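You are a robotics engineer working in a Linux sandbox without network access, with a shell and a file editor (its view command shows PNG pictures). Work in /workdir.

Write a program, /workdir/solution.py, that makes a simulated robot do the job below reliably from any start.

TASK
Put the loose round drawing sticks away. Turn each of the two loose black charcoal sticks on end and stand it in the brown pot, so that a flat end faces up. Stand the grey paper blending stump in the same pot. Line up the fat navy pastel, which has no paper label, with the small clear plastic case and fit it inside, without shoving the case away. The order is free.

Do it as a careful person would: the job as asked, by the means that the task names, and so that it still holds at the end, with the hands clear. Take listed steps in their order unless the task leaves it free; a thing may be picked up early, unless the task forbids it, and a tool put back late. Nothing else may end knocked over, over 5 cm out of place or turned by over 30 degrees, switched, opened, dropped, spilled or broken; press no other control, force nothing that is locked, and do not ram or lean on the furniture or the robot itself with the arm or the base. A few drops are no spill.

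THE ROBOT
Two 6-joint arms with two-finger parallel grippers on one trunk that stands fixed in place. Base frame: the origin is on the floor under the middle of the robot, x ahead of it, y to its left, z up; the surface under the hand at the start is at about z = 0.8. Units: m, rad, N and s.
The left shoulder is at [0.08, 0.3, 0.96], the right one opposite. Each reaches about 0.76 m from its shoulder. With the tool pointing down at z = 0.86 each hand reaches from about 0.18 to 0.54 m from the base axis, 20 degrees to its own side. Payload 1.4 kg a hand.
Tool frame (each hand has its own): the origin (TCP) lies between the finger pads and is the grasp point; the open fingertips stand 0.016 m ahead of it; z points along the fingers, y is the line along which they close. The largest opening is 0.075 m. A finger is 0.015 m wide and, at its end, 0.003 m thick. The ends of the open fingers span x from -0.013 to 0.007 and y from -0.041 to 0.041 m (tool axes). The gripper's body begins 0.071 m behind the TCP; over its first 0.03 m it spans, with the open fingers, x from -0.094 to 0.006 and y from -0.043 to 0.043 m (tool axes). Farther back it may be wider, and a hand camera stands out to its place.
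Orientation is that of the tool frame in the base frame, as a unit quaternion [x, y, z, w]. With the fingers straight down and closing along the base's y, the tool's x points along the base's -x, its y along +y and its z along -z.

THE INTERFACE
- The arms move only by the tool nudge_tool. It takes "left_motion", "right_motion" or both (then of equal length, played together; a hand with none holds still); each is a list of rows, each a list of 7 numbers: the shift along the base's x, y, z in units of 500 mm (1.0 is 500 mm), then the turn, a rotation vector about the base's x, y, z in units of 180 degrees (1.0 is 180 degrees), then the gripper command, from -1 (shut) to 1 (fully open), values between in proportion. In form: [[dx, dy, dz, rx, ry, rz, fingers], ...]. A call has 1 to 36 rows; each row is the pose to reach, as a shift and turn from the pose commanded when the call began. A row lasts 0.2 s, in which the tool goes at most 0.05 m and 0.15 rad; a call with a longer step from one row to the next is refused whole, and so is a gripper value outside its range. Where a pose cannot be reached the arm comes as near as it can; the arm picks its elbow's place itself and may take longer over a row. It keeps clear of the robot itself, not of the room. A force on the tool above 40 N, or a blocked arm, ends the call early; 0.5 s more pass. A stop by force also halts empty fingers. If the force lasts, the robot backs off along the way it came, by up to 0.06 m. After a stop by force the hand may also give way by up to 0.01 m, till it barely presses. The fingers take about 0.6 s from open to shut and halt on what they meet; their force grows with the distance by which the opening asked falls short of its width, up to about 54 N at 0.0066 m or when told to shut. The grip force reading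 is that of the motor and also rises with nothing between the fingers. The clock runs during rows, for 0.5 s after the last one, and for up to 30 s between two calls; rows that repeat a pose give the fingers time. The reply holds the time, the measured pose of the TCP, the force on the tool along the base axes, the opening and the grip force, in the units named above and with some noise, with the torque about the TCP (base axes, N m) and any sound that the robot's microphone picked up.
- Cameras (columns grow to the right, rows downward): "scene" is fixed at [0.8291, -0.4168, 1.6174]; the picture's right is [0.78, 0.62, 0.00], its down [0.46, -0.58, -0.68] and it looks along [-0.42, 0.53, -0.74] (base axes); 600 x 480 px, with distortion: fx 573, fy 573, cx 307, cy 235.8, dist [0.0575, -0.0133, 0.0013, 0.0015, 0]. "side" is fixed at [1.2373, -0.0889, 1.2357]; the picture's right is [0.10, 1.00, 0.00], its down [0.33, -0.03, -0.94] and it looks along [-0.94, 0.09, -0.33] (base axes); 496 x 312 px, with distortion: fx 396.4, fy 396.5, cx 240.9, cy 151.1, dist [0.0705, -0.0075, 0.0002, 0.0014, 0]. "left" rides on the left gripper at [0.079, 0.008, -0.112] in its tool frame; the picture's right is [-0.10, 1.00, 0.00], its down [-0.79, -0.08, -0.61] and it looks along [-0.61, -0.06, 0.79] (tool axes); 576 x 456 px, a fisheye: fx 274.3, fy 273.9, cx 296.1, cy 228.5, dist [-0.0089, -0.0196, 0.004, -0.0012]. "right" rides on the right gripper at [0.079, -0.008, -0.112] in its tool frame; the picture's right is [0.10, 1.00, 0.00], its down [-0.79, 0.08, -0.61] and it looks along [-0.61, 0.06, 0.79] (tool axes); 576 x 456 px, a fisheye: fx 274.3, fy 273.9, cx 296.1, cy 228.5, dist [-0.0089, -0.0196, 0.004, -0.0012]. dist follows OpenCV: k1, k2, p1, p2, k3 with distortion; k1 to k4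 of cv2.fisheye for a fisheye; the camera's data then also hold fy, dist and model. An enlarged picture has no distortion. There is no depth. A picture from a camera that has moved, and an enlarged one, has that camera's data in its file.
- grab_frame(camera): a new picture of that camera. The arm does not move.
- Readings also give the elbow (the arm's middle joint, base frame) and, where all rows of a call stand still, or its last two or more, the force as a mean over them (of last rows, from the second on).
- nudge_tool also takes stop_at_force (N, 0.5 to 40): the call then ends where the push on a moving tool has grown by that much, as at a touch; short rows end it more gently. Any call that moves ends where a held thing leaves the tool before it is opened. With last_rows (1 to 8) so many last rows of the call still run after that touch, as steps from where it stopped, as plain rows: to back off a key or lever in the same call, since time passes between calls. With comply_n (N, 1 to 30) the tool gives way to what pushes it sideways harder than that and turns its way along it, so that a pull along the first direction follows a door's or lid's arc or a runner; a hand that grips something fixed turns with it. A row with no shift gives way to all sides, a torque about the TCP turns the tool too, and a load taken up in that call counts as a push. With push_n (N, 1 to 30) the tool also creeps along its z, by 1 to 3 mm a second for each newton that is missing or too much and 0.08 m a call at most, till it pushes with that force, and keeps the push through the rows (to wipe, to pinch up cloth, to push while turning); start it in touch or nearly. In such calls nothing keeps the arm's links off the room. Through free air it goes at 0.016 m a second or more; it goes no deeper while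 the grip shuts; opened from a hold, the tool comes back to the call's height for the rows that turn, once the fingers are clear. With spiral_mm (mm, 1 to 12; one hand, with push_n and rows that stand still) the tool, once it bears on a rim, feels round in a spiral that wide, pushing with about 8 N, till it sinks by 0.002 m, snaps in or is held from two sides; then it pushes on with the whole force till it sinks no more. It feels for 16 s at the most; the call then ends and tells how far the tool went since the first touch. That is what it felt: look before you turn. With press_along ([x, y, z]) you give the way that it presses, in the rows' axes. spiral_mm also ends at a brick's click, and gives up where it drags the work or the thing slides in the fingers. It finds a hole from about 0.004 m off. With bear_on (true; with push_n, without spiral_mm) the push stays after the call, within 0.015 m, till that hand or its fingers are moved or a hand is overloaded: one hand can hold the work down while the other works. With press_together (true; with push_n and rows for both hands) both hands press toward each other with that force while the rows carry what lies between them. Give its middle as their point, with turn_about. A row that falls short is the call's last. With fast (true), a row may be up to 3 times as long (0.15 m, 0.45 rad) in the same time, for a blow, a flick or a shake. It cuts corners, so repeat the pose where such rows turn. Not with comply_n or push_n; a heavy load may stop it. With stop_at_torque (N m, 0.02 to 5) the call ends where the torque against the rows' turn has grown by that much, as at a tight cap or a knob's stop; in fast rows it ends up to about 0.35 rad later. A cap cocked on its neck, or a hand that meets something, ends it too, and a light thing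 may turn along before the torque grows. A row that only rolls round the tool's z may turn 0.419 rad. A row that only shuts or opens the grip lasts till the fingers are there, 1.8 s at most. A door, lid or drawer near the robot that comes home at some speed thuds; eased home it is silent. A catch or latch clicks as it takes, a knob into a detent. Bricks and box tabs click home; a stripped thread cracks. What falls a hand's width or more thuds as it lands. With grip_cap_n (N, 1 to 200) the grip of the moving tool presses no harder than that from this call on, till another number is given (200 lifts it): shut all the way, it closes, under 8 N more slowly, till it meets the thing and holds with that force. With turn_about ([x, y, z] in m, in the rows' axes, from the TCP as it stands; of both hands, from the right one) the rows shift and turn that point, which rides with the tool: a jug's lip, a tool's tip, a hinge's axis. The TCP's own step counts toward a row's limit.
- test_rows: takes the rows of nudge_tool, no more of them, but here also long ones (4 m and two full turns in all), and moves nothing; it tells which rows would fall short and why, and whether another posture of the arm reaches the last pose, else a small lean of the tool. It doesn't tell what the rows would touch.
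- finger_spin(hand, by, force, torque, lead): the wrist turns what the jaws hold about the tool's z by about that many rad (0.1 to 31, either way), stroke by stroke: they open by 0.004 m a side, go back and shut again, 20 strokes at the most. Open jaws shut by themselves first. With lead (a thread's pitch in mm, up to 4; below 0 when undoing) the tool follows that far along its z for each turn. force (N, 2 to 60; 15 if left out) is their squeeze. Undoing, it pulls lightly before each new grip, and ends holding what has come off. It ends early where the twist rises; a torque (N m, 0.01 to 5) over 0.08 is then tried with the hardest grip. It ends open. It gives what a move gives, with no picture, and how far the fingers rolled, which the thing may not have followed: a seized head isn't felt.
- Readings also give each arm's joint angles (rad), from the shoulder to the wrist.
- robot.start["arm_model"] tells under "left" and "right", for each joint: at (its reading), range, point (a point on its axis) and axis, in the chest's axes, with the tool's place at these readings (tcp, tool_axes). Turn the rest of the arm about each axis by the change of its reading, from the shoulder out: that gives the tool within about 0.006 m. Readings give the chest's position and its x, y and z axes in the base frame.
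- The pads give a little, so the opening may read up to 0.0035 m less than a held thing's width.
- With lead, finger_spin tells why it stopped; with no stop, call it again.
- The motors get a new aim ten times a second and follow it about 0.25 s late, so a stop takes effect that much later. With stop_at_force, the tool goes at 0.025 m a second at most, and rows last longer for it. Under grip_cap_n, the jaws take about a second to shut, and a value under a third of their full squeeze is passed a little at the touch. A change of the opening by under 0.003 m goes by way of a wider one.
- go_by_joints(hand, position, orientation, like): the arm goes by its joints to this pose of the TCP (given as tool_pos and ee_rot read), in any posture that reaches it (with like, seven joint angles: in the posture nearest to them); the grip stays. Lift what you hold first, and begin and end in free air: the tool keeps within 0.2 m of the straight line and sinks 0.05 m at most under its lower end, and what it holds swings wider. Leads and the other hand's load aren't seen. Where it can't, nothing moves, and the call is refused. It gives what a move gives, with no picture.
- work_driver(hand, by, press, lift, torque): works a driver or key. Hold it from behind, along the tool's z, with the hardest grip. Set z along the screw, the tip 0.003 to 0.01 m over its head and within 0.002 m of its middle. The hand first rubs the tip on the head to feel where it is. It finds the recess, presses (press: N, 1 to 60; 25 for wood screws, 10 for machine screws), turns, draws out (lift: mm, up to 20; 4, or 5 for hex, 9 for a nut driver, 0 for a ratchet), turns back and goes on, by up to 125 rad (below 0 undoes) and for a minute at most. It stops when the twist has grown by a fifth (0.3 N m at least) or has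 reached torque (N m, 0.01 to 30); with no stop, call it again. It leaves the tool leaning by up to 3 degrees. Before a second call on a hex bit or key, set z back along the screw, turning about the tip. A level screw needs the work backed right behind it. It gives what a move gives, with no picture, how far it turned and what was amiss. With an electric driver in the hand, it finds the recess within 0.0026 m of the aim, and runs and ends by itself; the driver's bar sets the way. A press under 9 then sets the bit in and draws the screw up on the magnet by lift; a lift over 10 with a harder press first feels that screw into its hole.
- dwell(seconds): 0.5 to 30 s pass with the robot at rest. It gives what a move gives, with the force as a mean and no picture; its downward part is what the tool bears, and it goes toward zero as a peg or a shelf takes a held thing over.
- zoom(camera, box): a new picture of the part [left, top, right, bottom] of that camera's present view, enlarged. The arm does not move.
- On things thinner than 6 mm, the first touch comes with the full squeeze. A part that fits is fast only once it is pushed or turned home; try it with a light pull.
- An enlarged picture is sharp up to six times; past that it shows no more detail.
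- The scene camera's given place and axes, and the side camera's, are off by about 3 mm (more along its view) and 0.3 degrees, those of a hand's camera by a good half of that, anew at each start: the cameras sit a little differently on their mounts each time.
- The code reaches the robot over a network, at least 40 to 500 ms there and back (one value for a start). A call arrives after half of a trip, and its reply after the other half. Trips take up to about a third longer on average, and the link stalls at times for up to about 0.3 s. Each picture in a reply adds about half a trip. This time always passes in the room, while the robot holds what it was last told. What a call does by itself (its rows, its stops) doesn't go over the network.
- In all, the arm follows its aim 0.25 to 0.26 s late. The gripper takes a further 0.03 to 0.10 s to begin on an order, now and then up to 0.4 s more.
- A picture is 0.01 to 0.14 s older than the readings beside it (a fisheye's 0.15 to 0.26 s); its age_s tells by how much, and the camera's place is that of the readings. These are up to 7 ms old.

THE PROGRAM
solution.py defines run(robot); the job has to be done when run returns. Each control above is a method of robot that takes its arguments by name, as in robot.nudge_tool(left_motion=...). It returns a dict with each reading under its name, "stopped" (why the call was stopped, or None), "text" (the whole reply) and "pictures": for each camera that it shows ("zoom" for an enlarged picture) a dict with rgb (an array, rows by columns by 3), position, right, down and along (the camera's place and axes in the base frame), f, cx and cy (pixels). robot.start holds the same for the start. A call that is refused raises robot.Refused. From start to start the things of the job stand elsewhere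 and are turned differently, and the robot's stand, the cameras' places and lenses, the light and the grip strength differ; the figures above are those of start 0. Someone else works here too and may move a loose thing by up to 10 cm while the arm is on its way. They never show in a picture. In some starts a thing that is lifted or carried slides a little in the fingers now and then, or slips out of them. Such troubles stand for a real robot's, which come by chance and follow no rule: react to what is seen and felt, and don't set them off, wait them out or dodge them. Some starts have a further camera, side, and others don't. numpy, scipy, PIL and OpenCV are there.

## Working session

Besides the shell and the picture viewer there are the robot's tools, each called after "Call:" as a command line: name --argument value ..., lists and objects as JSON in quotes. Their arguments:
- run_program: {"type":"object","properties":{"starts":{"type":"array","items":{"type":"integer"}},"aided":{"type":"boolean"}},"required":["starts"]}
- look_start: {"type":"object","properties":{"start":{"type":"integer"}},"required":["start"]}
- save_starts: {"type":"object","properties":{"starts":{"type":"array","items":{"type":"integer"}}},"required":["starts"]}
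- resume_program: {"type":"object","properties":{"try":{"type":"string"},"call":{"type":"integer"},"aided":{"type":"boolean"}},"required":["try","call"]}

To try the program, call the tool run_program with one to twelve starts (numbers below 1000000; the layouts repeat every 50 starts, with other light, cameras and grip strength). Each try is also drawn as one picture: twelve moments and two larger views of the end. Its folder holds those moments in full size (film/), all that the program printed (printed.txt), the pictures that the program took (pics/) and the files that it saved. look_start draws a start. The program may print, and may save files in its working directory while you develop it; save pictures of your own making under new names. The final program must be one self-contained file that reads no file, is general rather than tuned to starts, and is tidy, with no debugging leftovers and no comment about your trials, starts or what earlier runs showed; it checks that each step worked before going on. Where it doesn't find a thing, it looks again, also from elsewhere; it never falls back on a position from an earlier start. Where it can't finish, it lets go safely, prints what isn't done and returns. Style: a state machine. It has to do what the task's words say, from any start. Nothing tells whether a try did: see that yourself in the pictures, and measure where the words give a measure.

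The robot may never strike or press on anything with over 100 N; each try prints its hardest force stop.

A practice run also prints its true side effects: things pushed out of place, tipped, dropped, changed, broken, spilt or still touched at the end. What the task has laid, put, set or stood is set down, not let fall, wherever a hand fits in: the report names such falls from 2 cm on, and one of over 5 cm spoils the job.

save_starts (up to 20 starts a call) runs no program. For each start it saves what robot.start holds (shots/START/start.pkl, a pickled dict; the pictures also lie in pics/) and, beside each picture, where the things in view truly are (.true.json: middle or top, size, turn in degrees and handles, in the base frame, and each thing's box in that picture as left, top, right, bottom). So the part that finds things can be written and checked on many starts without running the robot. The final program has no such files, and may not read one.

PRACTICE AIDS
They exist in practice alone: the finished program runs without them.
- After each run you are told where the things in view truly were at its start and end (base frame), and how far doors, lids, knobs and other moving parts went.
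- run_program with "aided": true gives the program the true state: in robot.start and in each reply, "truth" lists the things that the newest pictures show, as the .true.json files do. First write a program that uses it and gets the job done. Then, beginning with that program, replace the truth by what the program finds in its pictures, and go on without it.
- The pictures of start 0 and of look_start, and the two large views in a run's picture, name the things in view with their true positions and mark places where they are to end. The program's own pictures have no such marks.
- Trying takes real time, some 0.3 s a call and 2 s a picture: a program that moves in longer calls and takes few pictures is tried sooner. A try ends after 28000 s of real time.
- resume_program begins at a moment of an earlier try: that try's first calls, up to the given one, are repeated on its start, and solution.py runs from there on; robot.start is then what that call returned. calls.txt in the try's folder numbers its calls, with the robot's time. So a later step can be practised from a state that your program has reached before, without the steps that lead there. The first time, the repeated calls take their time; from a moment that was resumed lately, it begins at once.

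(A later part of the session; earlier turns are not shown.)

```bash
cd /workdir && cat > solution.py <<'E'
def run(robot):
    def go(gaps,cap,side='left'): return robot.nudge_tool(**{side+'_motion':[[0,0,0,0,0,0,2*g/75-1] for g in gaps]},grip_cap_n=cap)
    for side in ('left',):
      for gaps,cap in (([16,11.5,6,6],20),([16,16,16,11.5,6,6],20),([16,11.5,6,6],200),([16,12,6.5,6.5],200),([22,17,12,12,6,6],20)):
        o=[]
        for i in range(8):
            go([34-0.7*i],cap,side); r=go(gaps,cap,side); o.append('%.1f/%.0f'%(1000*r[side+'_finger_gap'],r[side+'_grasp_force']))
        print(side,gaps,cap,*o,'t%.0f'%r['time'])
E
grep "set_fingers<_set<grip" runs/032_start40/moves.txt runs/032_start256/moves.txt | cut -c1-80
```

```text
runs/032_start40/moves.txt:#17 t31.5 set_fingers<_set<grip l rows1 cmd 0,-0,0 go
runs/032_start40/moves.txt:#51 t96.9 set_fingers<_set<grip l rows1 cmd 0,0,0 got
runs/032_start40/moves.txt:#52 t98.2 set_fingers<_set<grip l rows1 cmd 0,-0,0 go
runs/032_start40/moves.txt:#81 t162.1 set_fingers<_set<grip l rows1 cmd 0,0,0 go
runs/032_start40/moves.txt:#104 t206.9 set_fingers<_set<grip l rows1 cmd -0,-0,0
runs/032_start40/moves.txt:#140 t276.4 set_fingers<_set<grip r rows1 cmd -0,0,0 
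runs/032_start256/moves.txt:#21 t37.2 set_fingers<_set<grip l rows1 cmd 0,0,0 go
runs/032_start256/moves.txt:#54 t105.5 set_fingers<_set<grip l rows1 cmd 0,0,0 g
runs/032_start256/moves.txt:#91 t171.2 set_fingers<_set<grip l rows1 cmd -0,0,0 
runs/032_start256/moves.txt:#92 t172.1 set_fingers<_set<grip l rows1 cmd 0,0,0 g
runs/032_start256/moves.txt:#126 t240.1 set_fingers<_set<grip r rows1 cmd 0,0,0 
```

Call:
resume_program --try "032_start233" --call 54

```text
start 233: the program ran to its end; ended at 231 s after 80 calls; force stops 0; side effects: charcoal is still touched; picture: runs/036_start233/film.png
truly, at the start (base frame, m): charcoal stick middle [0.513, 0.079, 0.805], turned 86.0 degrees; brush water pot middle [0.744, 0.101, 0.842], turned 21.0 degrees; charcoal stick middle [0.365, 0.088, 0.805], turned -87.0 degrees; paper blending stump middle [0.419, 0.297, 0.807], turned 174.0 degrees; fat pastel middle [0.386, -0.157, 0.811], turned 23.0 degrees; clear case top [0.426, 0.014, 0.804], turned 89.0 degrees; green working pastel middle [0.644, 0.277, 0.812], turned -7.0 degrees; blue working pastel middle [0.644, 0.349, 0.812], turned -7.0 degrees; pastel dish middle [0.65, 0.33, 0.807], turned -94.0 degrees; yellow working pastel middle [0.656, 0.313, 0.812], turned -1.0 degrees; square pastel middle [0.61, -0.451, 0.815], turned -90.0 degrees; red working pastel middle [0.656, 0.385, 0.812], turned -1.0 degrees; square pastel middle [0.63, -0.45, 0.815], turned -90.0 degrees; clear pastel case middle [0.426, 0.014, 0.813], turned 89.0 degrees; square pastel middle [0.61, -0.498, 0.815], turned -89.0 degrees; square pastel middle [0.65, -0.45, 0.815], turned -90.0 degrees
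truly, at the end (base frame, m): charcoal stick middle [0.758, 0.12, 0.866], turned 56.0 degrees; brush water pot middle [0.744, 0.101, 0.842], turned 20.0 degrees; charcoal stick middle [0.357, 0.084, 0.805], turned -88.0 degrees; paper blending stump middle [0.419, 0.297, 0.807], turned 174.0 degrees; fat pastel middle [0.386, -0.157, 0.811], turned 23.0 degrees; clear case top [0.426, 0.014, 0.804], turned 89.0 degrees; clear pastel case middle [0.426, 0.014, 0.813], turned 89.0 degrees; green working pastel middle [0.644, 0.277, 0.812], turned -7.0 degrees; yellow working pastel middle [0.656, 0.313, 0.812], turned -1.0 degrees; pastel dish middle [0.65, 0.33, 0.807], turned -94.0 degrees; blue working pastel middle [0.644, 0.349, 0.812], turned -7.0 degrees; red working pastel middle [0.656, 0.385, 0.812], turned -1.0 degrees; square pastel middle [0.61, -0.451, 0.815], turned -90.0 degrees; square pastel middle [0.61, -0.498, 0.815], turned -89.0 degrees; square pastel middle [0.61, -0.404, 0.815], turned -90.0 degrees; square pastel middle [0.61, -0.544, 0.815], turned -90.0 degrees
left [16, 11.5, 6, 6] 20 9.2/18 8.8/36 8.8/38 8.8/20 8.8/29 8.8/30 8.8/36 8.8/20 t127
left [16, 16, 16, 11.5, 6, 6] 20 8.8/30 8.8/36 8.8/28 8.8/39 8.8/31 8.8/31 8.8/37 9.2/20 t158
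left [16, 11.5, 6, 6] 200 8.8/39 9.2/21 8.8/40 9.2/20 8.8/40 9.2/21 8.8/40 8.8/21 t180
left [16, 12, 6.5, 6.5] 200 9.2/18 9.2/17 9.2/17 9.2/17 9.2/18 9.2/17 9.2/17 9.2/18 t201
left [22, 17, 12, 12, 6, 6] 20 8.8/27 8.8/35 8.8/38 8.8/20 8.8/29 8.8/31 8.8/37 9.2/22 t231
```

```bash
cd /workdir && ls && wc -l src/*.py && cat dev/build.sh && cat src/a_head.py src/c_arm.py
```

```text
dev
pics
runs
shots
solution.py
src
start0
   75 src/a_head.py
  392 src/b_vision.py
  300 src/c_arm.py
  258 src/d_plan.py
  510 src/e_job.py
 1535 total
cd /workdir; cat src/[a-z]_*.py > dev/sol.py
if [ "$1" = final ]; then cp dev/sol.py solution.py; else cat dev/sol.py dev/hook.py > solution.py; fi
"""Put the loose drawing sticks away.

Two charcoal sticks and the blending stump are stood in the pot, and the navy
pastel is laid in its clear case. A state machine surveys the table, picks one
thing, stows it and surveys again, so a thing that was moved or has slipped is
simply found and fetched once more.

Poses are 4 x 4 matrices in the base frame; many functions take stacks of them.
"""
from dataclasses import dataclass
from enum import Enum, auto
from itertools import product

import cv2
import numpy as np
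from scipy.spatial.transform import Rotation

UP = np.array([0.0, 0.0, 1.0])
DEGREE = np.pi / 180
TABLE = 0.8
FLOOR = 0.004  # thickness of the bottom of both the pot and the case


# -------------------------------------------------------------------- geometry

def heading(yaw):
    return np.stack([np.cos(yaw), np.sin(yaw), np.zeros_like(yaw)], -1)


def shift(vector):
    vector = np.asarray(vector, float)
    pose = np.tile(np.eye(4), vector.shape[:-1] + (1, 1))
    pose[..., :3, 3] = vector
    return pose


def turn(vector, about=(0, 0, 0)):
    """The motion that turns by a rotation vector about a point."""
    vector = np.array(vector, float)
    pose = shift(np.zeros_like(vector))
    pose[..., :3, :3] = Rotation.from_rotvec(vector.reshape(-1, 3)).as_matrix().reshape(
        vector.shape + (3,))
    return shift(about) @ pose @ shift(np.negative(about))


def turn_between(start, end):
    return Rotation.from_matrix(end[:3, :3] @ start[:3, :3].T).as_rotvec()


def origin(pose):
    return pose[..., :3, 3]


def carry(pose, points):
    """Points that are given in a pose's own frame, in the frame outside."""
    return np.asarray(points) @ np.swapaxes(pose[..., :3, :3], -1, -2) + pose[..., None, :3, 3]


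def pinned(pose, point, place):
    """The pose, shifted so that a point of its own frame comes to a place."""
    return shift(place - carry(pose, [point])[..., 0, :]) @ pose


def tool_axes(yaw, lean=0.0, roll=0.0):
    """Fingers down and the tool's x toward yaw; rolled about that line, then leaned toward it."""
    x, y = np.eye(3)[:2]
    return (turn(np.multiply.outer(yaw, UP)) @ turn(np.multiply.outer(np.pi + roll, x))
            @ turn(np.multiply.outer(lean, y)))


def line_angle(angle):
    """The angle between two undirected lines, within a quarter turn."""
    return (angle + np.pi / 2) % np.pi - np.pi / 2


# -------------------------------------------------------------------- the arms

SHOULDERS = {"left": np.array([0.06, 0.3, 0.96]), "right": np.array([0.06, -0.3, 0.96])}
SHOULDER_LINK, UPPER_ARM, FOREARM, WRIST_LINK = 0.02, 0.264, 0.2522, 0.074
ELBOW_BEND = 0.2404  # the elbow's reading when the arm is straight
WRIST_TO_TOOL = np.array([0.044, 0.0, 0.1663])
LONGEST_SPAN = UPPER_ARM + FOREARM - 0.002  # any straighter, the elbow may snap through
JOINT_LOW = np.array([-2.5, -1.536, 0.36, -1.536, -1.536, -2.059])
JOINT_HIGH = np.array([2.5, 2.059, 3.054, 1.536, 1.536, 2.059])
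FULL_GAP = 0.075
GENTLE_GRIP, FIRM_GRIP = 20, 40  # charcoal and pastel are brittle, paper is tough and slippery
MOST_ROWS = 36
FINGER_OUTLINE = [(0.006, 0.016), (-0.0055, 0.016), (-0.018, 0.0), (-0.028, -0.01),
                  (-0.037, -0.02), (-0.052, -0.03), (-0.066, -0.04), (-0.092, -0.052),
                  (0.006, -0.052), (0.006, -0.02), (0.006, 0.0)]
GRIPPER_BODY = list(product((-0.094, -0.044, 0.006), (-0.043, 0.043), (-0.071, -0.1)))
CAMERA_BODY = list(product((0.062, 0.096), (-0.025, 0.025), (-0.129, -0.095)))
HAND_BODY = np.array(GRIPPER_BODY + CAMERA_BODY)


def finger_points(gap):
    """Corner points of the two fingers in the tool frame, those of the tip first."""
    return np.array([[[x, side * (gap / 2 + thickness), z] for x, z in FINGER_OUTLINE
                      for thickness in (0, 0.003 + 0.06 * (0.016 - z))] for side in (-1, 1)])


def hand_points(gap):
    return np.concatenate([*finger_points(gap), HAND_BODY])


def tip_height(pose, gap):
    """How far the lowest corner of the fingertips is above the table."""
    return carry(pose, finger_points(gap)[:, :4].reshape(-1, 3))[..., 2].min(-1) - TABLE


def tool_pose(side, joints):
    """The tool's pose for six joint angles."""
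    out = heading(joints[0])

    def along(angle):
        return np.sin(angle) * out + np.cos(angle) * UP

    pitch = joints[1:4].sum()
    wrist = (SHOULDERS[side] + SHOULDER_LINK * out + UPPER_ARM * along(joints[1])
             + FOREARM * along(joints[1] + joints[2] - ELBOW_BEND) + WRIST_LINK * along(pitch))
    z = np.cos(joints[4]) * along(pitch) + np.sin(joints[4]) * np.cross(UP, out)
    unrolled = along(pitch + np.pi / 2)
    x = np.cos(joints[5]) * unrolled + np.sin(joints[5]) * np.cross(z, unrolled)
    pose = shift(wrist)
    pose[:3, :3] = np.column_stack([x, np.cross(z, x), z])
    return pose @ shift(WRIST_TO_TOOL)


def solve_joints(side, pose):
    """Joint angles for tool poses or as near as can be, and how much reach is left there."""
    x, z = pose[..., :3, 0], pose[..., :3, 2]
    wrist = origin(pose @ shift(-WRIST_TO_TOOL)) - SHOULDERS[side]
    azimuth = np.arctan2(wrist[..., 1], wrist[..., 0])
    out = heading(azimuth)
    pitch = np.arctan2((z * out).sum(-1), z[..., 2]) % (2 * np.pi)
    ahead = (wrist * out).sum(-1) - SHOULDER_LINK - WRIST_LINK * np.sin(pitch)
    above = wrist[..., 2] - WRIST_LINK * np.cos(pitch)
    span = np.hypot(ahead, above)
    elbow = np.arccos((np.clip(span, 0.05, LONGEST_SPAN)**2 - UPPER_ARM**2 - FOREARM**2)
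                      / (2 * UPPER_ARM * FOREARM))
    shoulder = (np.arctan2(ahead, above)
                - np.arctan2(FOREARM * np.sin(elbow), UPPER_ARM + FOREARM * np.cos(elbow)))
    unrolled = np.cos(pitch)[..., None] * out - np.sin(pitch)[..., None] * UP
    joints = np.stack([
        azimuth, shoulder, elbow + ELBOW_BEND, pitch - shoulder - elbow - ELBOW_BEND,
        np.arcsin(np.clip((z * np.cross(UP, out)).sum(-1), -1, 1)),
        np.arctan2((x * np.cross(z, unrolled)).sum(-1), (x * unrolled).sum(-1))], -1)
    slack = np.minimum(joints - JOINT_LOW, JOINT_HIGH - joints).min(-1)
    return joints, np.minimum(UPPER_ARM + FOREARM - span, 0.12 * slack)


def spare_reach(side, *poses):
    return np.min([solve_joints(side, pose)[1] for pose in poses], 0)


def trunk_room(pose):
    """How much nearer to the trunk the robot would let the hand come."""
    return np.minimum(carry(pose, GRIPPER_BODY)[..., 0].min(-1) - 0.178,
                      carry(pose, CAMERA_BODY)[..., 0].min(-1) - 0.125)


def raised(pose, height):
    return shift(np.multiply.outer(height, UP)) @ pose


def between(start, end, part):
    return (shift((origin(end) - origin(start)) * part)
            @ turn(turn_between(start, end) * part, origin(start)) @ start)


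def straight(start, end, pace=0.02):
    """Rows from one pose to another along a line, at most pace apart."""
    way, spin = origin(end) - origin(start), turn_between(start, end)
    count = int(max(np.linalg.norm(way) / pace, np.linalg.norm(spin) / min(0.12, 6 * pace))) + 1
    return [between(start, end, (row + 1) / count) for row in range(count)]


def eased(joints):
    """Rows along a path of joint angles, slower at its ends and where the arm is stretched."""
    steps = np.abs(np.diff(joints[:, :3], axis=0)).max(1)
    done, elbow = np.cumsum(steps) - steps / 2, joints[1:, 2]
    paces = np.minimum(np.sqrt(0.025 * elbow * np.minimum(done, steps.sum() - done) + 1e-9),
                       0.01 + 0.1 * elbow)
    return np.concatenate([np.linspace(start, end, int(count) + 2)[1:]
                           for start, end, count in zip(joints, joints[1:], steps / paces)])


def camera_pose(picture):
    pose = shift(picture["position"])
    pose[:3, :3] = Rotation.from_matrix(
        np.column_stack([picture["right"], picture["down"], picture["along"]])).as_matrix()
    return pose


class Arm:
    """One arm. Its joints are soft and sticky, so every move is measured from where the
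    tool has really got to, and exact poses are always approached from above."""

    def __init__(self, robot, side):
        self.robot, self.side = robot, side
        self.opening, self.squeeze = FULL_GAP, GENTLE_GRIP
        self.misread = 0.0  # how much too high the readings are, as last felt on the table
        self.parked = False
        self.read(robot.start)
        self.aim = self.joints  # what the motors are told, which the soft joints trail
        self.mount = np.linalg.inv(camera_pose(robot.start["pictures"][side])) @ self.reading

    def read(self, reply):
        self.reading = shift(reply[f"{self.side}_tool_pos"]) @ turn(
            Rotation.from_quat(reply[f"{self.side}_ee_rot"]).as_rotvec())
        self.gap = reply[f"{self.side}_finger_gap"]
        self.posture = reply[f"{self.side}_joint angles"]

    @property
    def joints(self):
        return solve_joints(self.side, self.reading)[0]

    @property
    def pose(self):
        return raised(self.reading, -self.misread)

    @property
    def laden(self):
        return self.opening == 0 and self.gap > 0.004

    def holds(self, kind):
        width = kind.length if kind is PASTEL else kind.width
        return self.laden and -0.0045 < self.gap - width < 0.004

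    def play(self, path, rest=1):
        """Go through these poses; False if the move was cut short."""
        self.parked = False
        aims = solve_joints(self.side, raised(path, self.misread))[0] + self.aim - self.joints
        aims = eased(np.vstack([self.aim, np.clip(aims, JOINT_LOW, JOINT_HIGH)]))
        aims = np.vstack([aims] + [aims[-1]] * rest)
        for part in np.split(aims, range(MOST_ROWS, len(aims), MOST_ROWS)):
            start, *poses = (tool_pose(self.side, joints) for joints in (self.aim, *part))
            rows = [np.round([*(origin(pose) - origin(start)) / 0.5,
                              *turn_between(start, pose) / np.pi,
                              2 * self.opening / FULL_GAP - 1], 6).tolist() for pose in poses]
            try:
                reply = self.robot.nudge_tool(**{f"{self.side}_motion": rows},
                                              grip_cap_n=self.squeeze)
            except self.robot.Refused:
                return False
            self.read(reply)
            self.aim = self.joints if reply["stopped"] else part[-1]
            if reply["stopped"]:
                return False
        return True

    def anchor(self, pose):
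        """Go to a pose as such, not by a shift, so that the motors' aim is known exactly."""
        try:
            reply = self.robot.go_by_joints(
                hand=self.side, position=origin(pose).tolist(), like=list(self.posture),
                orientation=Rotation.from_matrix(pose[:3, :3]).as_quat().tolist())
        except self.robot.Refused:
            return False
        self.read(reply)
        self.aim = self.joints if reply["stopped"] else solve_joints(self.side, pose)[0]
        return not reply["stopped"]

    def go(self, *poses, pace=0.02):
        stops = [self.pose, *poses]
        return self.play([row for start, end in zip(stops, poses)
                          for row in straight(start, end, pace)])

    def rise(self, height, pace=0.015):
        return self.go(raised(self.pose, height), pace=pace)

    def set_fingers(self, opening, squeeze=GENTLE_GRIP):
        self.opening, self.squeeze = min(opening, FULL_GAP), squeeze
        self.play([self.pose], rest=0)

    def miss(self, pose, point=(0, 0, 0)):
        """From where a point of the tool frame is to where it would be at that pose."""
        return carry(pose, [point])[0] - carry(self.pose, [point])[0]

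    def settle(self, pose, tolerance, point=(0, 0, 0)):
        """Come down onto a pose, and do so again while a point of the tool frame misses it."""
        for _ in range(3):
            if not self.go(raised(pose, 0.016), pose, pace=0.008):
                return False
            if np.linalg.norm(self.miss(pose, point) * [1, 1, 0.6]) < tolerance:
                break
        return True

    def lower(self, pose, point):
        """Ease a point of the tool frame down to a pose, till it is there or rests on something,
        and take the pressure off again. Returns how far short it has stayed."""
        left, strain = -self.miss(pose, point)[2], 0.0
        for _ in range(16):
            if left < 0.002 or strain > (0.007 if left < 0.008 else 0.032):
                break
            step = np.clip(left / 2, 0.006, 0.025 if strain < 0.008 else 0.008)
            goal = between(self.pose, pose, min(step / left, 1))
            moved = self.go(raised(goal, min(left - step, 0)), pace=0.008)
            progress = left + self.miss(pose, point)[2]
            left -= progress
            strain = np.clip(step - progress, 0, step) + (strain if progress < 0.003 else 0)
            if not moved:
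                return left
        self.rise(0.7 * strain)
        return left

    def wiggle(self, stroke, sink):
        """Go to and fro, and less far sideways, while sinking: what sticks then comes free."""
        parts = np.linspace(0, 1, 25)[1:, None]
        self.play(shift(np.sin(6 * np.pi * parts) * stroke
                        + np.sin(4 * np.pi * parts) * np.cross(UP, stroke) * 0.45
                        - parts * sink * UP) @ self.pose)

    def swing(self, pose, world=None, load=None):
        """Go far by turning the joints evenly, arching over what is in the way."""
        start = solve_joints(self.side, self.pose)[0]
        end = solve_joints(self.side, raised(pose, 0.016))[0]
        points = hand_points(max(self.gap, self.opening))
        if load is not None:
            points = np.concatenate([points, load.surface[::6]])
        parts = np.linspace(0, 1, int(np.abs(end - start).max() / 0.09) + 8)
        for arch in np.arange(0, 0.4, 0.04):
            path = np.array([tool_pose(self.side, start + (end - start) * part
                                       - np.eye(6)[1] * arch * np.sin(np.pi * part))
                             for part in parts])
            if world is None or world.lets_pass(carry(path, points)):
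                break
        stops = [self.pose, *path[1:]]
        rows = [row for a, b in zip(stops, stops[1:]) for row in straight(a, b, 0.04)]
        return self.play(rows + straight(path[-1], pose, 0.008))

    def park(self, world):
        """Go beside the table's work area, out of the scene camera's way."""
        if self.parked:
            return
        sign = np.sign(SHOULDERS[self.side][1])
        if tip_height(self.pose, self.gap) < 0.04:
            self.rise(0.06)
        self.misread, self.opening, self.squeeze = 0.0, FULL_GAP / 2, GENTLE_GRIP
        pose = shift([0.22, sign * 0.47, 0.95]) @ tool_axes(np.pi + sign * 0.8)
        self.parked = any(self.swing(pose, world) and self.anchor(pose) for _ in range(3))

    def touch_table(self, pose):
        """Lower the fingertips onto the table at that pose, and so learn where the table is."""
        pose = raised(pose, -tip_height(pose, self.gap))
        aim = raised(pose, -0.004)
        self.go(raised(pose, 0.032), aim, pace=0.008)
        pressed = origin(self.pose)[2] - origin(aim)[2]
        for _ in range(5):
            before = origin(self.pose)[2]
            self.rise(-0.006)
            pressed += 0.006 - (before - origin(self.pose)[2])
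            if pressed > 0.007 and before - origin(self.pose)[2] < 0.0025:
                break
        else:
            return False
        height = tip_height(self.pose, self.gap)
        if pressed > 0.012:
            self.rise(pressed - 0.009)
        self.misread += height
        return abs(self.misread) < 0.022

    def look(self):
        """A picture of the hand's camera once it is at rest, with the fingers blanked out."""
        for _ in range(5):
            picture = self.robot.grab_frame(camera=self.side)["pictures"][self.side]
            before, self.reading = self.reading, camera_pose(picture) @ self.mount
            if np.linalg.norm(origin(self.reading) - origin(before)) < 0.0012:
                break
        view = View(picture, picture["position"] - UP * self.misread)
        for finger in finger_points(self.gap):
            view.hide(carry(self.pose, finger))
        return view
```

```bash
cd /workdir && cat src/e_job.py
```

```text
# ------------------------------------------------------------------ measuring

def search_window(kind, edge):
    """Centre and reach of the part of the table where such a thing can be."""
    if kind is POT:
        return np.array([0.68, 0.03]), (0.24, 0.32)
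    return np.array([(edge + 0.74) / 2, 0.02]), ((0.74 - edge) / 2, 0.385)


def near(view, expected, reach, margin=0.0):
    """The thing that best matches an expected one, with its ends in the same order.
    Its score has to pass the least one of its kind by the margin."""
    def unlikeness(thing):
        return (np.linalg.norm(thing.middle - expected.middle) / 0.1
                + abs(line_angle(thing.yaw - expected.yaw)) - 2 * thing.score)

    kind = expected.kind
    fits = [fit_lying(view, guess, ranged=True)
            for guess in rough_places(view, kind, expected.middle[:2], (reach, reach), 5)]
    seen = min((thing for thing in fits if thing.score >= kind.least_score + margin
                and abs(thing.middle[2] - expected.middle[2]) < 0.035 and lies_free(view, thing)),
               key=unlikeness, default=None)
    if seen and np.cos(seen.yaw - expected.yaw) < 0:
        seen.pose = seen.pose @ turn(np.pi * UP)
    return seen


def refit_stick(view, pose, guess):
    """Fit a held stick, whose weight may have swung it about the fingertips or drawn it out."""
    kind, axis, y = guess.kind, guess.pose[:3, 0], pose[:3, 1]
    pinch = carry(pose, [STICK_PINCH])[0]
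    slides = ([turn(-y * swing * DEGREE, pinch) for swing in range(4, 42, 2)]
              + [shift(axis * way) for way in np.arange(0.006, 0.02, 0.002)])
    skews = [shift(y * aside) @ turn(pose[:3, 2] * skew * DEGREE, pinch)
             for aside, skew in product((-0.0015, 0, 0.0015), (-1.5, 0, 1.5))]
    start = max((skew @ slide @ guess.pose for slide, skew in product(slides, skews)),
                key=lambda moved: agreement(view, kind, moved, 0.0012))
    still = fit(view, guess, [axis, y], [y, np.cross(axis, y)], origin(pose))
    slid = fit(view, Thing(kind, start), [y], [np.cross(start[:3, 0], y)], pinch)
    for stick in (still, slid):
        stick.score = agreement(view, kind, stick.pose, 0.001)
    return slid if slid.score > max(still.score + 0.06, 0.55) else still


def follow_held(view, pose, held):
    """A held thing's pose in the tool frame, after whatever it has slid."""
    guess = Thing(held.kind, pose @ held.pose)
    if held.kind is PASTEL:
        across, down, ray = view.sight_axes(guess.middle)
        seen = fit(View(view.picture, view.eye), guess, [across, down, 2 * ray], [pose[:3, 2]])
    else:
        seen = refit_stick(view, pose, guess)
    if seen.score < held.kind.least_score - 0.05:
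        seen = guess
    view.hide(seen.surface, margin=3)
    return Thing(held.kind, np.linalg.inv(pose) @ seen.pose, seen.score)


def sight_pot(view, expected):
    """The pot from close by: where it is, and how it seems to lean; None if it isn't there.
    The camera may point amiss, but its distance from the pot is known well."""
    def brown_share(pose):
        inside = view.sample(interior(POT, *outlines(view, POT, pose)[0][1:]))
        return np.mean(~(inside[..., 1] > usual - 0.2))

    def merit(pot):
        farther = np.linalg.norm(pot.middle - view.eye) - np.linalg.norm(expected.middle - view.eye)
        return agreement(view, POT, pot.pose, 0.0012) - 2 * abs(farther)

    usual = np.nanmedian(view.colours[..., 1])
    across, down, ray = view.sight_axes(expected.middle)
    steps, fits = np.arange(-0.048, 0.049, 0.006), []
    for depth in (-0.015, 0.01):
        guesses = sorted((shift(a * across + b * down + depth * ray) @ expected.pose
                          for a, b in product(steps, steps)),
                         key=lambda pose: -agreement(view, POT, pose, 0.003))
        fits += [fit(view, Thing(POT, pose), [across, down, 2 * ray], 0.7 * np.eye(3)[:2],
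                     origin(pose) + UP * POT.height / 2)
                 for pose in [pose for pose in guesses[:20] if brown_share(pose) > 0.62][:3]]
    return max((pot for pot in fits if pot.score >= POT.least_score), key=merit, default=None)


def sight_case(view, expected):
    """The case from close by, with the tilt that it seems to have; None if it isn't there.
    Nearer fits are favoured, since the inner faces of its walls outline a case farther off."""
    def merit(case):
        return agreement(view, CASE, case.pose, 0.001) - 2 * np.linalg.norm(case.middle - view.eye)

    fits = []
    for case in filter(None, (expected, near(view, expected, 0.035))):
        along, across = case.pose[:3, :2].T
        ray = view.sight_axes(case.middle)[2]
        fits += [fit(view, Thing(CASE, shift(depth * ray + way * along) @ case.pose),
                     [along, across, 2 * ray], [UP, across])
                 for depth, way in ((0, 0), (-0.01, -0.004), (-0.01, 0.004))]
    return max((case for case in fits if case.score >= CASE.least_score), key=merit, default=None)


def pot_mouth(view, pot):
    """Colours on a patch that covers the pot's mouth and what stands out of it."""
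    return view.sample(level_grid(pot.middle[:2], (0.06, 0.06), 0.001, TABLE + POT.height + 0.01))


def has_gained(before, after):
    """Does one patch show something as wide as a stick that the other lacks?"""
    change = np.nan_to_num(after - before)
    changed = (np.abs(change - np.median(change, (0, 1))) > (0.3, 0.2)).any(-1)
    return cv2.morphologyEx(np.uint8(changed), cv2.MORPH_OPEN, np.ones((4, 4))).sum() > 60


def lies_in(pastel, case):
    along, across, _ = (pastel.middle - case.middle) @ case.pose[:3, :3]
    return (abs(along) < 0.036 and abs(across) < 0.008
            and abs(line_angle(pastel.yaw - case.yaw)) < 12 * DEGREE)


# ----------------------------------------------------------- the state machine

class State(Enum):
    SURVEY = auto()
    CHOOSE = auto()
    APPROACH = auto()
    GRIP = auto()
    STAND = auto()
    ALIGN = auto()
    INSERT = auto()
    RELOCATE = auto()
    LAY = auto()
    FINISH = auto()
    END = auto()


class Job:
    """Each state is a method that does one step, checks it and returns the next state."""
    MOST_FETCHES = 20
    ORDER = {CHARCOAL: 0, STUMP: 4, PASTEL: 6}

    def __init__(self, robot):
        self.robot = robot
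        self.arms = {side: Arm(robot, side) for side in SHOULDERS}
        self.world = self.plan = self.held = None
        self.seen = None  # what the hand is making for, as its camera last showed it
        self.stowing = None  # how the hand holds the pastel once that lies in the case
        self.stood = []  # kinds of the sticks seen to stand in the pot
        self.released = None  # kind of a stick let go in the pot and not yet seen there
        self.mouth = None  # the pot's mouth at the last survey
        self.boxed = False
        self.mirages = []  # things that the hand's camera did not bear out
        self.setbacks = []
        self.fetches = self.retries = 0

    @property
    def arm(self):
        return self.arms[self.plan.grasp.side]

    def wanted(self):
        """How many things of each kind should be in sight on the table."""
        return {POT: 1, PASTEL: int(not self.boxed), CASE: int(not self.boxed),
                CHARCOAL: 2 - self.stood.count(CHARCOAL), STUMP: 1 - self.stood.count(STUMP)}

    def grab(self, camera):
        return View(self.robot.grab_frame(camera=camera)["pictures"][camera])

    def enlarge(self, scene, points):
        """An enlarged scene picture round some points."""
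        pixels = scene.pixels(points)
        size = np.array(scene.colours.shape[1::-1])
        half = size / 2 * np.clip(1.3 * (np.ptp(pixels, axis=0) / size).max(), 0.25, 1)
        centre = np.clip((pixels.min(0) + pixels.max(0)) / 2, half, size - half)
        frame = [int(edge) for edge in (*(centre - half), *(centre + half))]
        return View(self.robot.zoom(camera="scene", box=frame)["pictures"]["zoom"])

    def spot(self, scene, kind, edge, count, hidden=()):
        """Things of one kind in the scene picture; doubtful ones are checked in an enlargement.
        More than the count are only believed if they are plain to see."""
        things, plain = [], kind.least_score + 0.2
        for guess in find(scene, kind, *search_window(kind, edge), leniency=0.15)[:count + 3]:
            surplus = sum(thing.score > plain for thing in things) >= count
            if surplus and guess.score < plain:
                break
            if guess.score < 0.8 or surplus:
                close = self.enlarge(scene, guess.surface)
                for thing in hidden:
                    close.hide(thing.surface)
                guess = max(find(close, kind, guess.middle, (0.012, 0.012), 2, leniency=1),
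                            key=lambda thing: thing.score)
            if self.is_credible(scene, guess, things):
                things.append(guess)
        things.sort(key=lambda thing: 0.2 * self.doubts(thing) - thing.score)
        return things[:count] + [thing for thing in things[count:]
                                 if thing.score > plain and not self.doubts(thing)]

    def doubts(self, thing):
        """How often the hand's camera has looked for this thing in vain."""
        return sum(other.kind is thing.kind and other.coincides(thing) for other in self.mirages)

    def is_credible(self, view, thing, known, margin=0.0):
        return (thing.score >= thing.kind.least_score + margin + 0.08 * self.doubts(thing)
                and lies_free(view, thing)
                and not any(other.kind is thing.kind and other.distance_to(thing.middle) < 0.003
                            for other in known))

    def other_views(self, scene):
        """Further pictures of the table, from ever farther afield."""
        for centre in product((0.38, 0.62), (-0.25, 0.0, 0.25)):
            patch = level_grid(centre, (0.14, 0.14), 0.0699, TABLE)
            yield self.enlarge(scene, patch.reshape(-1, 3))
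        if "side" in self.robot.start["pictures"]:
            yield self.grab("side")
        for arm in self.arms.values():
            sign = np.sign(SHOULDERS[arm.side][1])
            for x, y in ((0.33, 0.25), (0.33, 0.08), (0.46, 0.12)):
                arm.swing(shift([x, sign * y, 0.97]) @ tool_axes(np.pi - sign * 0.5, -0.35),
                          self.world)
                yield arm.look()
            arm.park(self.world)

    def survey(self):
        """Clear the view, see what the last step did, and find what is left."""
        for arm in self.arms.values():
            arm.park(self.world)
        scene = self.grab("scene")
        edge = table_edge(scene)
        things = self.spot(scene, POT, edge, 1)[:1]
        if things:
            mouth = pot_mouth(self.enlarge(scene, things[0].surface), things[0])
            if self.released and (self.mouth is None or has_gained(self.mouth, mouth)):
                self.stood.append(self.released)
            self.mouth = mouth
        elif self.released:
            self.stood.append(self.released)
        self.released = None
        for kind in STICKS:
            things += self.spot(scene, kind, edge, self.wanted()[kind])
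        pastels = self.spot(scene, PASTEL, edge, 1)[:1]
        for pastel in pastels:
            scene.hide(pastel.surface, margin=1)
        things += pastels + self.spot(scene, CASE, edge, 1, pastels)[:1]
        self.world = World(scene, edge, things, self.setbacks)
        self.search(scene)
        pastel, case = self.world.one(PASTEL), self.world.one(CASE)
        if pastel and case:
            self.boxed = lies_in(pastel, case)
        return State.CHOOSE

    def search(self, scene):
        """Look again, also from elsewhere, for things that the scene picture didn't show."""
        def missing():
            return [kind for kind, count in self.wanted().items()
                    if sum(thing.kind is kind for thing in self.world.things) < count]

        for view in self.other_views(scene) if missing() else ():
            for kind in missing():
                for thing in find(view, kind, *search_window(kind, self.world.edge)):
                    if kind in missing() and self.is_credible(view, thing, self.world.things, 0.12):
                        self.world.swap(None, thing)
            if not missing():
                break

    def loose(self):
        return [thing for thing in self.world.things
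                if thing.kind in STICKS or thing.kind is PASTEL and not self.boxed]

    def choose(self):
        """Take up the thing that is easiest to stow next."""
        world = self.world
        plans = [best_plan(world, thing, len(self.stood)) for thing in self.loose()
                 if world.one(POT if thing.kind in STICKS else CASE)]
        plans = [plan for plan in plans if plan]
        if not plans or self.fetches >= self.MOST_FETCHES:
            return State.FINISH
        self.plan = min(plans, key=lambda plan: plan.cost + self.ORDER[plan.thing.kind]
                        + 20 * (self.wanted()[plan.thing.kind] < 1))
        self.fetches += 1
        self.retries = 0
        return State.APPROACH

    def note_setback(self):
        self.setbacks.append((self.plan.grasp.side, self.plan.grasp.pose(self.plan.thing)))

    def give_up_grasp(self):
        self.note_setback()
        return State.SURVEY

    def approach(self):
        """Bring the open hand over the thing, and see whether it lies as planned."""
        arm, world, thing = self.arm, self.world, self.plan.thing
        for other in self.arms.values():
            if other is not arm:
                other.park(world)
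        arm.opening = approach_gap(thing.kind)
        if not arm.swing(raised(self.plan.grasp.pose(thing), HOVER), world):
            return self.give_up_grasp()
        self.seen = seen = near(arm.look(), thing, 0.06, margin=0.055)
        if seen is None:
            self.mirages.append(thing)
            return self.give_up_grasp()
        if (np.linalg.norm((seen.middle - thing.middle)[:2]) > 0.035
                or abs(line_angle(seen.yaw - thing.yaw)) > 15 * DEGREE):
            world.swap(thing, seen.laid_flat())
            return State.CHOOSE
        return State.GRIP

    def straddle_stick(self, seen):
        """Set the fingertips on the table on both sides of a stick; returns it as seen then."""
        arm, grasp = self.arm, self.plan.grasp
        for _ in range(3):
            if not arm.touch_table(grasp.reachable_pose(seen.laid_flat())):
                return None
            seen = near(arm.look(), seen.laid_flat(), 0.025, margin=-0.1)  # in the hand's shade
            if seen is None:
                return None
            pose = grasp.reachable_pose(seen.laid_flat())
            if (np.linalg.norm(arm.miss(pose, STICK_PINCH)[:2]) < 0.005
                    and abs(turn_between(arm.pose, pose)[2]) < 6 * DEGREE):
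                break
        return seen.laid_flat()

    def straddle_pastel(self, seen):
        """Steer the fingertips to the pastel's ends by eye; returns it as seen then."""
        arm, grasp = self.arm, self.plan.grasp
        for _ in range(4):
            if not arm.settle(grasp.reachable_pose(seen), 0.0012, PASTEL_PINCH):
                return None
            view = arm.look()
            tracked = fit_lying(view, seen, ranged=True)  # quick, as the arm sags while it waits
            seen = tracked if tracked.score > 0.75 else near(view, seen, 0.025)
            if seen is None:
                return None
            miss = arm.miss(grasp.reachable_pose(seen), PASTEL_PINCH) @ arm.pose[:3, :3]
            if (np.abs(miss) < (0.002, 0.004, 0.002)).all():
                break
        return seen

    def grip(self):
        """Get the fingers round the thing, shut them and lift it."""
        arm, thing = self.arm, self.plan.thing
        seen = (self.straddle_stick if thing.kind in STICKS else self.straddle_pastel)(self.seen)
        if seen is None:
            return self.give_up_grasp()
        arm.set_fingers(0)
        self.held = as_gripped(arm.pose, seen, self.plan.grasp)
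        if not arm.holds(thing.kind):
            arm.set_fingers(approach_gap(thing.kind))
            return self.give_up_grasp()
        if thing.kind is STUMP and arm.gap > CHARCOAL.width + 0.001:
            arm.set_fingers(0, FIRM_GRIP)
        self.world.swap(thing)
        arm.rise(HOVER + 0.02)
        if self.plan.stopover or not arm.holds(thing.kind):
            return State.LAY
        return State.STAND if thing.kind in STICKS else State.ALIGN

    def stand(self):
        """Turn the held stick on end, lower it into the pot and let go of it there."""
        arm, world, kind, slot = self.arm, self.world, self.held.kind, len(self.stood)
        self.held = follow_held(arm.look(), arm.pose, self.held)
        poses = pot_poses(world, arm.side, self.held, world.one(POT), slot, margin=0.0)
        if poses is None:
            self.note_setback()
            return State.LAY
        arm.misread = 0.0
        if not arm.swing(poses[0], world, self.held):
            return State.LAY
        arm.play([arm.pose], rest=5)  # a long arm sways for a while
        if not arm.holds(kind):
            return State.LAY
        view = arm.look()
        self.held = follow_held(view, arm.pose, self.held)
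        pot = sight_pot(view, world.one(POT))
        if pot is None:
            return State.RELOCATE
        levelling = turn(np.cross(pot.pose[:3, 2], UP), origin(arm.pose))
        askew = np.linalg.inv(arm.pose) @ levelling @ arm.pose
        pot = Thing(POT, levelling @ pot.pose)
        stick = Thing(kind, askew @ self.held.pose)
        poses = (pot_poses(world, arm.side, stick, pot, slot, margin=0.003)
                 or pot_poses(world, arm.side, stick, pot, slot, margin=-0.003))
        if poses is None:
            self.note_setback()
            return State.LAY
        lookout, entry, seated, _ = poses
        if not (arm.go(raised(entry, 0.035), pace=0.015) and arm.go(entry, pace=0.008)):
            return State.LAY
        left = arm.lower(seated, foot_of(stick))
        if 0.012 < left < POT.height - 0.02 and arm.holds(kind):
            arm.wiggle(0.008 * arm.pose[:3, 1], 0.004)
            left = arm.lower(seated, foot_of(stick))
        if left > 0.025 and arm.holds(kind):
            arm.go(raised(entry, 0.045), raised(lookout, 0.04))
            return State.RELOCATE
        arm.set_fingers(approach_gap(kind))
        self.released = kind
        arm.go(raised(entry, 0.01), raised(lookout, 0.01), pace=0.015)
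        return State.SURVEY

    def seat(self):
        """The tool's pose at which the held pastel would lie in the case as last seen."""
        case = self.seen
        rest = case.middle + UP * (FLOOR + (PASTEL.height - CASE.height) / 2)
        pose = self.stowing.reachable_pose(case)
        skew = line_angle(case.yaw - Thing(PASTEL, pose @ self.held.pose).yaw)
        return pinned(turn(skew * UP) @ pose, self.held.middle, rest)

    def gauge(self):
        """Look at the held pastel and the case. Returns how far the pastel is from its seat:
        along the case, across it and above it; None if one of the two is gone."""
        arm = self.arm
        if not arm.holds(PASTEL):
            return None
        view = arm.look()
        self.held = follow_held(view, arm.pose, self.held)
        case = sight_case(view, self.seen)
        if case is None:
            return None
        self.seen = case
        return -arm.miss(self.seat(), self.held.middle) @ case.pose[:3, :3]

    def align(self):
        """Carry the pastel over the case and line the two up by eye."""
        arm, world = self.arm, self.world
        self.seen, self.stowing = world.one(CASE), case_grasp(world, arm.side)
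        if self.stowing is None:
            return State.LAY
        arm.swing(raised(self.seat(), CASE_DEPTH + 0.025), world, self.held)
        for _ in range(6):
            offset = self.gauge()
            if offset is None:
                return State.RELOCATE
            if ((np.abs(offset) < (0.008, 0.0012, CASE_DEPTH + 0.004)).all()
                    and abs(turn_between(arm.pose, self.seat())[2]) < 1.5 * DEGREE):
                break
            height = CASE_DEPTH + (0.006 if offset[2] > CASE_DEPTH + 0.015 else 0.0)
            arm.settle(raised(self.seat(), height), 0.001, self.held.middle)
        return State.INSERT if abs(offset[1]) < 0.003 else State.RELOCATE

    def insert(self):
        """Ease the pastel down till its lower half is in the case, and let go of it there.
        Any deeper, the tapering fingers would wedge in the case."""
        arm = self.arm
        aim = raised(self.seat(), 0.0125)
        for _ in range(2):  # sticky joints may leave it short at first
            arm.go(aim, pace=0.004)
            short = -arm.miss(aim, self.held.middle)
            astray = abs(short @ self.seen.pose[:3, 1])
            if not 0.003 < short[2] < 0.007 or astray > 0.0025:
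                break
        if not arm.holds(PASTEL):
            return State.LAY
        if (short[2] > 0.007 or astray > 0.004) and self.retries < 2:
            self.retries += 1
            arm.rise(0.025, pace=0.008)
            return State.ALIGN
        if short[2] > 0.003:
            arm.rise(short[2] / 2)
        # Fingers that open while they leave the case cannot lift it with them.
        for opening, height in ((approach_gap(CASE), 0.018), (FULL_GAP, 0.045)):
            arm.set_fingers(opening)
            arm.rise(height, pace=0.008)
        view, case = arm.look(), self.seen
        pastel = near(view, Thing(PASTEL, case.pose), 0.03)
        if pastel:
            view.hide(pastel.surface, margin=3)
            self.boxed = lies_in(pastel, near(view, case, 0.02) or case)
        return State.SURVEY

    def relocate(self):
        """The pot or the case wasn't where it should be: find it anew, with the thing in hand."""
        arm, world = self.arm, self.world
        target, state = (POT, State.STAND) if self.held.kind in STICKS else (CASE, State.ALIGN)
        self.retries += 1
        if self.retries > 2 or not arm.holds(self.held.kind):
            return State.LAY
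        arm.swing(raised(self.plan.grasp.pose(self.plan.thing), HOVER + 0.01), world, self.held)
        found = self.spot(self.grab("scene"), target, world.edge, 1)
        if not found or not arm.holds(self.held.kind):
            return State.LAY
        world.swap(world.one(target), found[0])
        return state

    def lay(self):
        """Set down what is still in the hand: at its stopover, or else where it came from."""
        arm, world, grasp = self.arm, self.world, self.plan.grasp
        kind, pose = self.held.kind, grasp.pose(self.plan.thing)
        if self.plan.stopover:
            options = grasps(world, arm.side, self.plan.stopover, [grasp.lean / DEGREE], 0)
            pose = next(option for option in options if not option.flip).pose(self.plan.stopover)
        if arm.laden:
            arm.swing(raised(pose, HOVER), world, self.held)
        if arm.laden:
            arm.touch_table(pose)
            arm.set_fingers(max(approach_gap(kind), arm.gap + 0.02))
            arm.rise(HOVER + 0.02, pace=0.01)
        return State.SURVEY

    def finish(self):
        for arm in self.arms.values():
            arm.park(self.world)
        undone = [f"a {kind.name} is not seen to stand in the pot" for kind in STICKS
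                  for _ in range(max(self.wanted()[kind],
                                     sum(thing.kind is kind for thing in self.loose())))]
        undone += ["the navy pastel is not seen to lie in its case"] * (not self.boxed)
        print("Not done: " + "; ".join(undone) if undone else "Everything is put away.")
        return State.END


def run(robot):
    job, state = Job(robot), State.SURVEY
    while state is not State.END:
        state = getattr(job, state.name.lower())()
```

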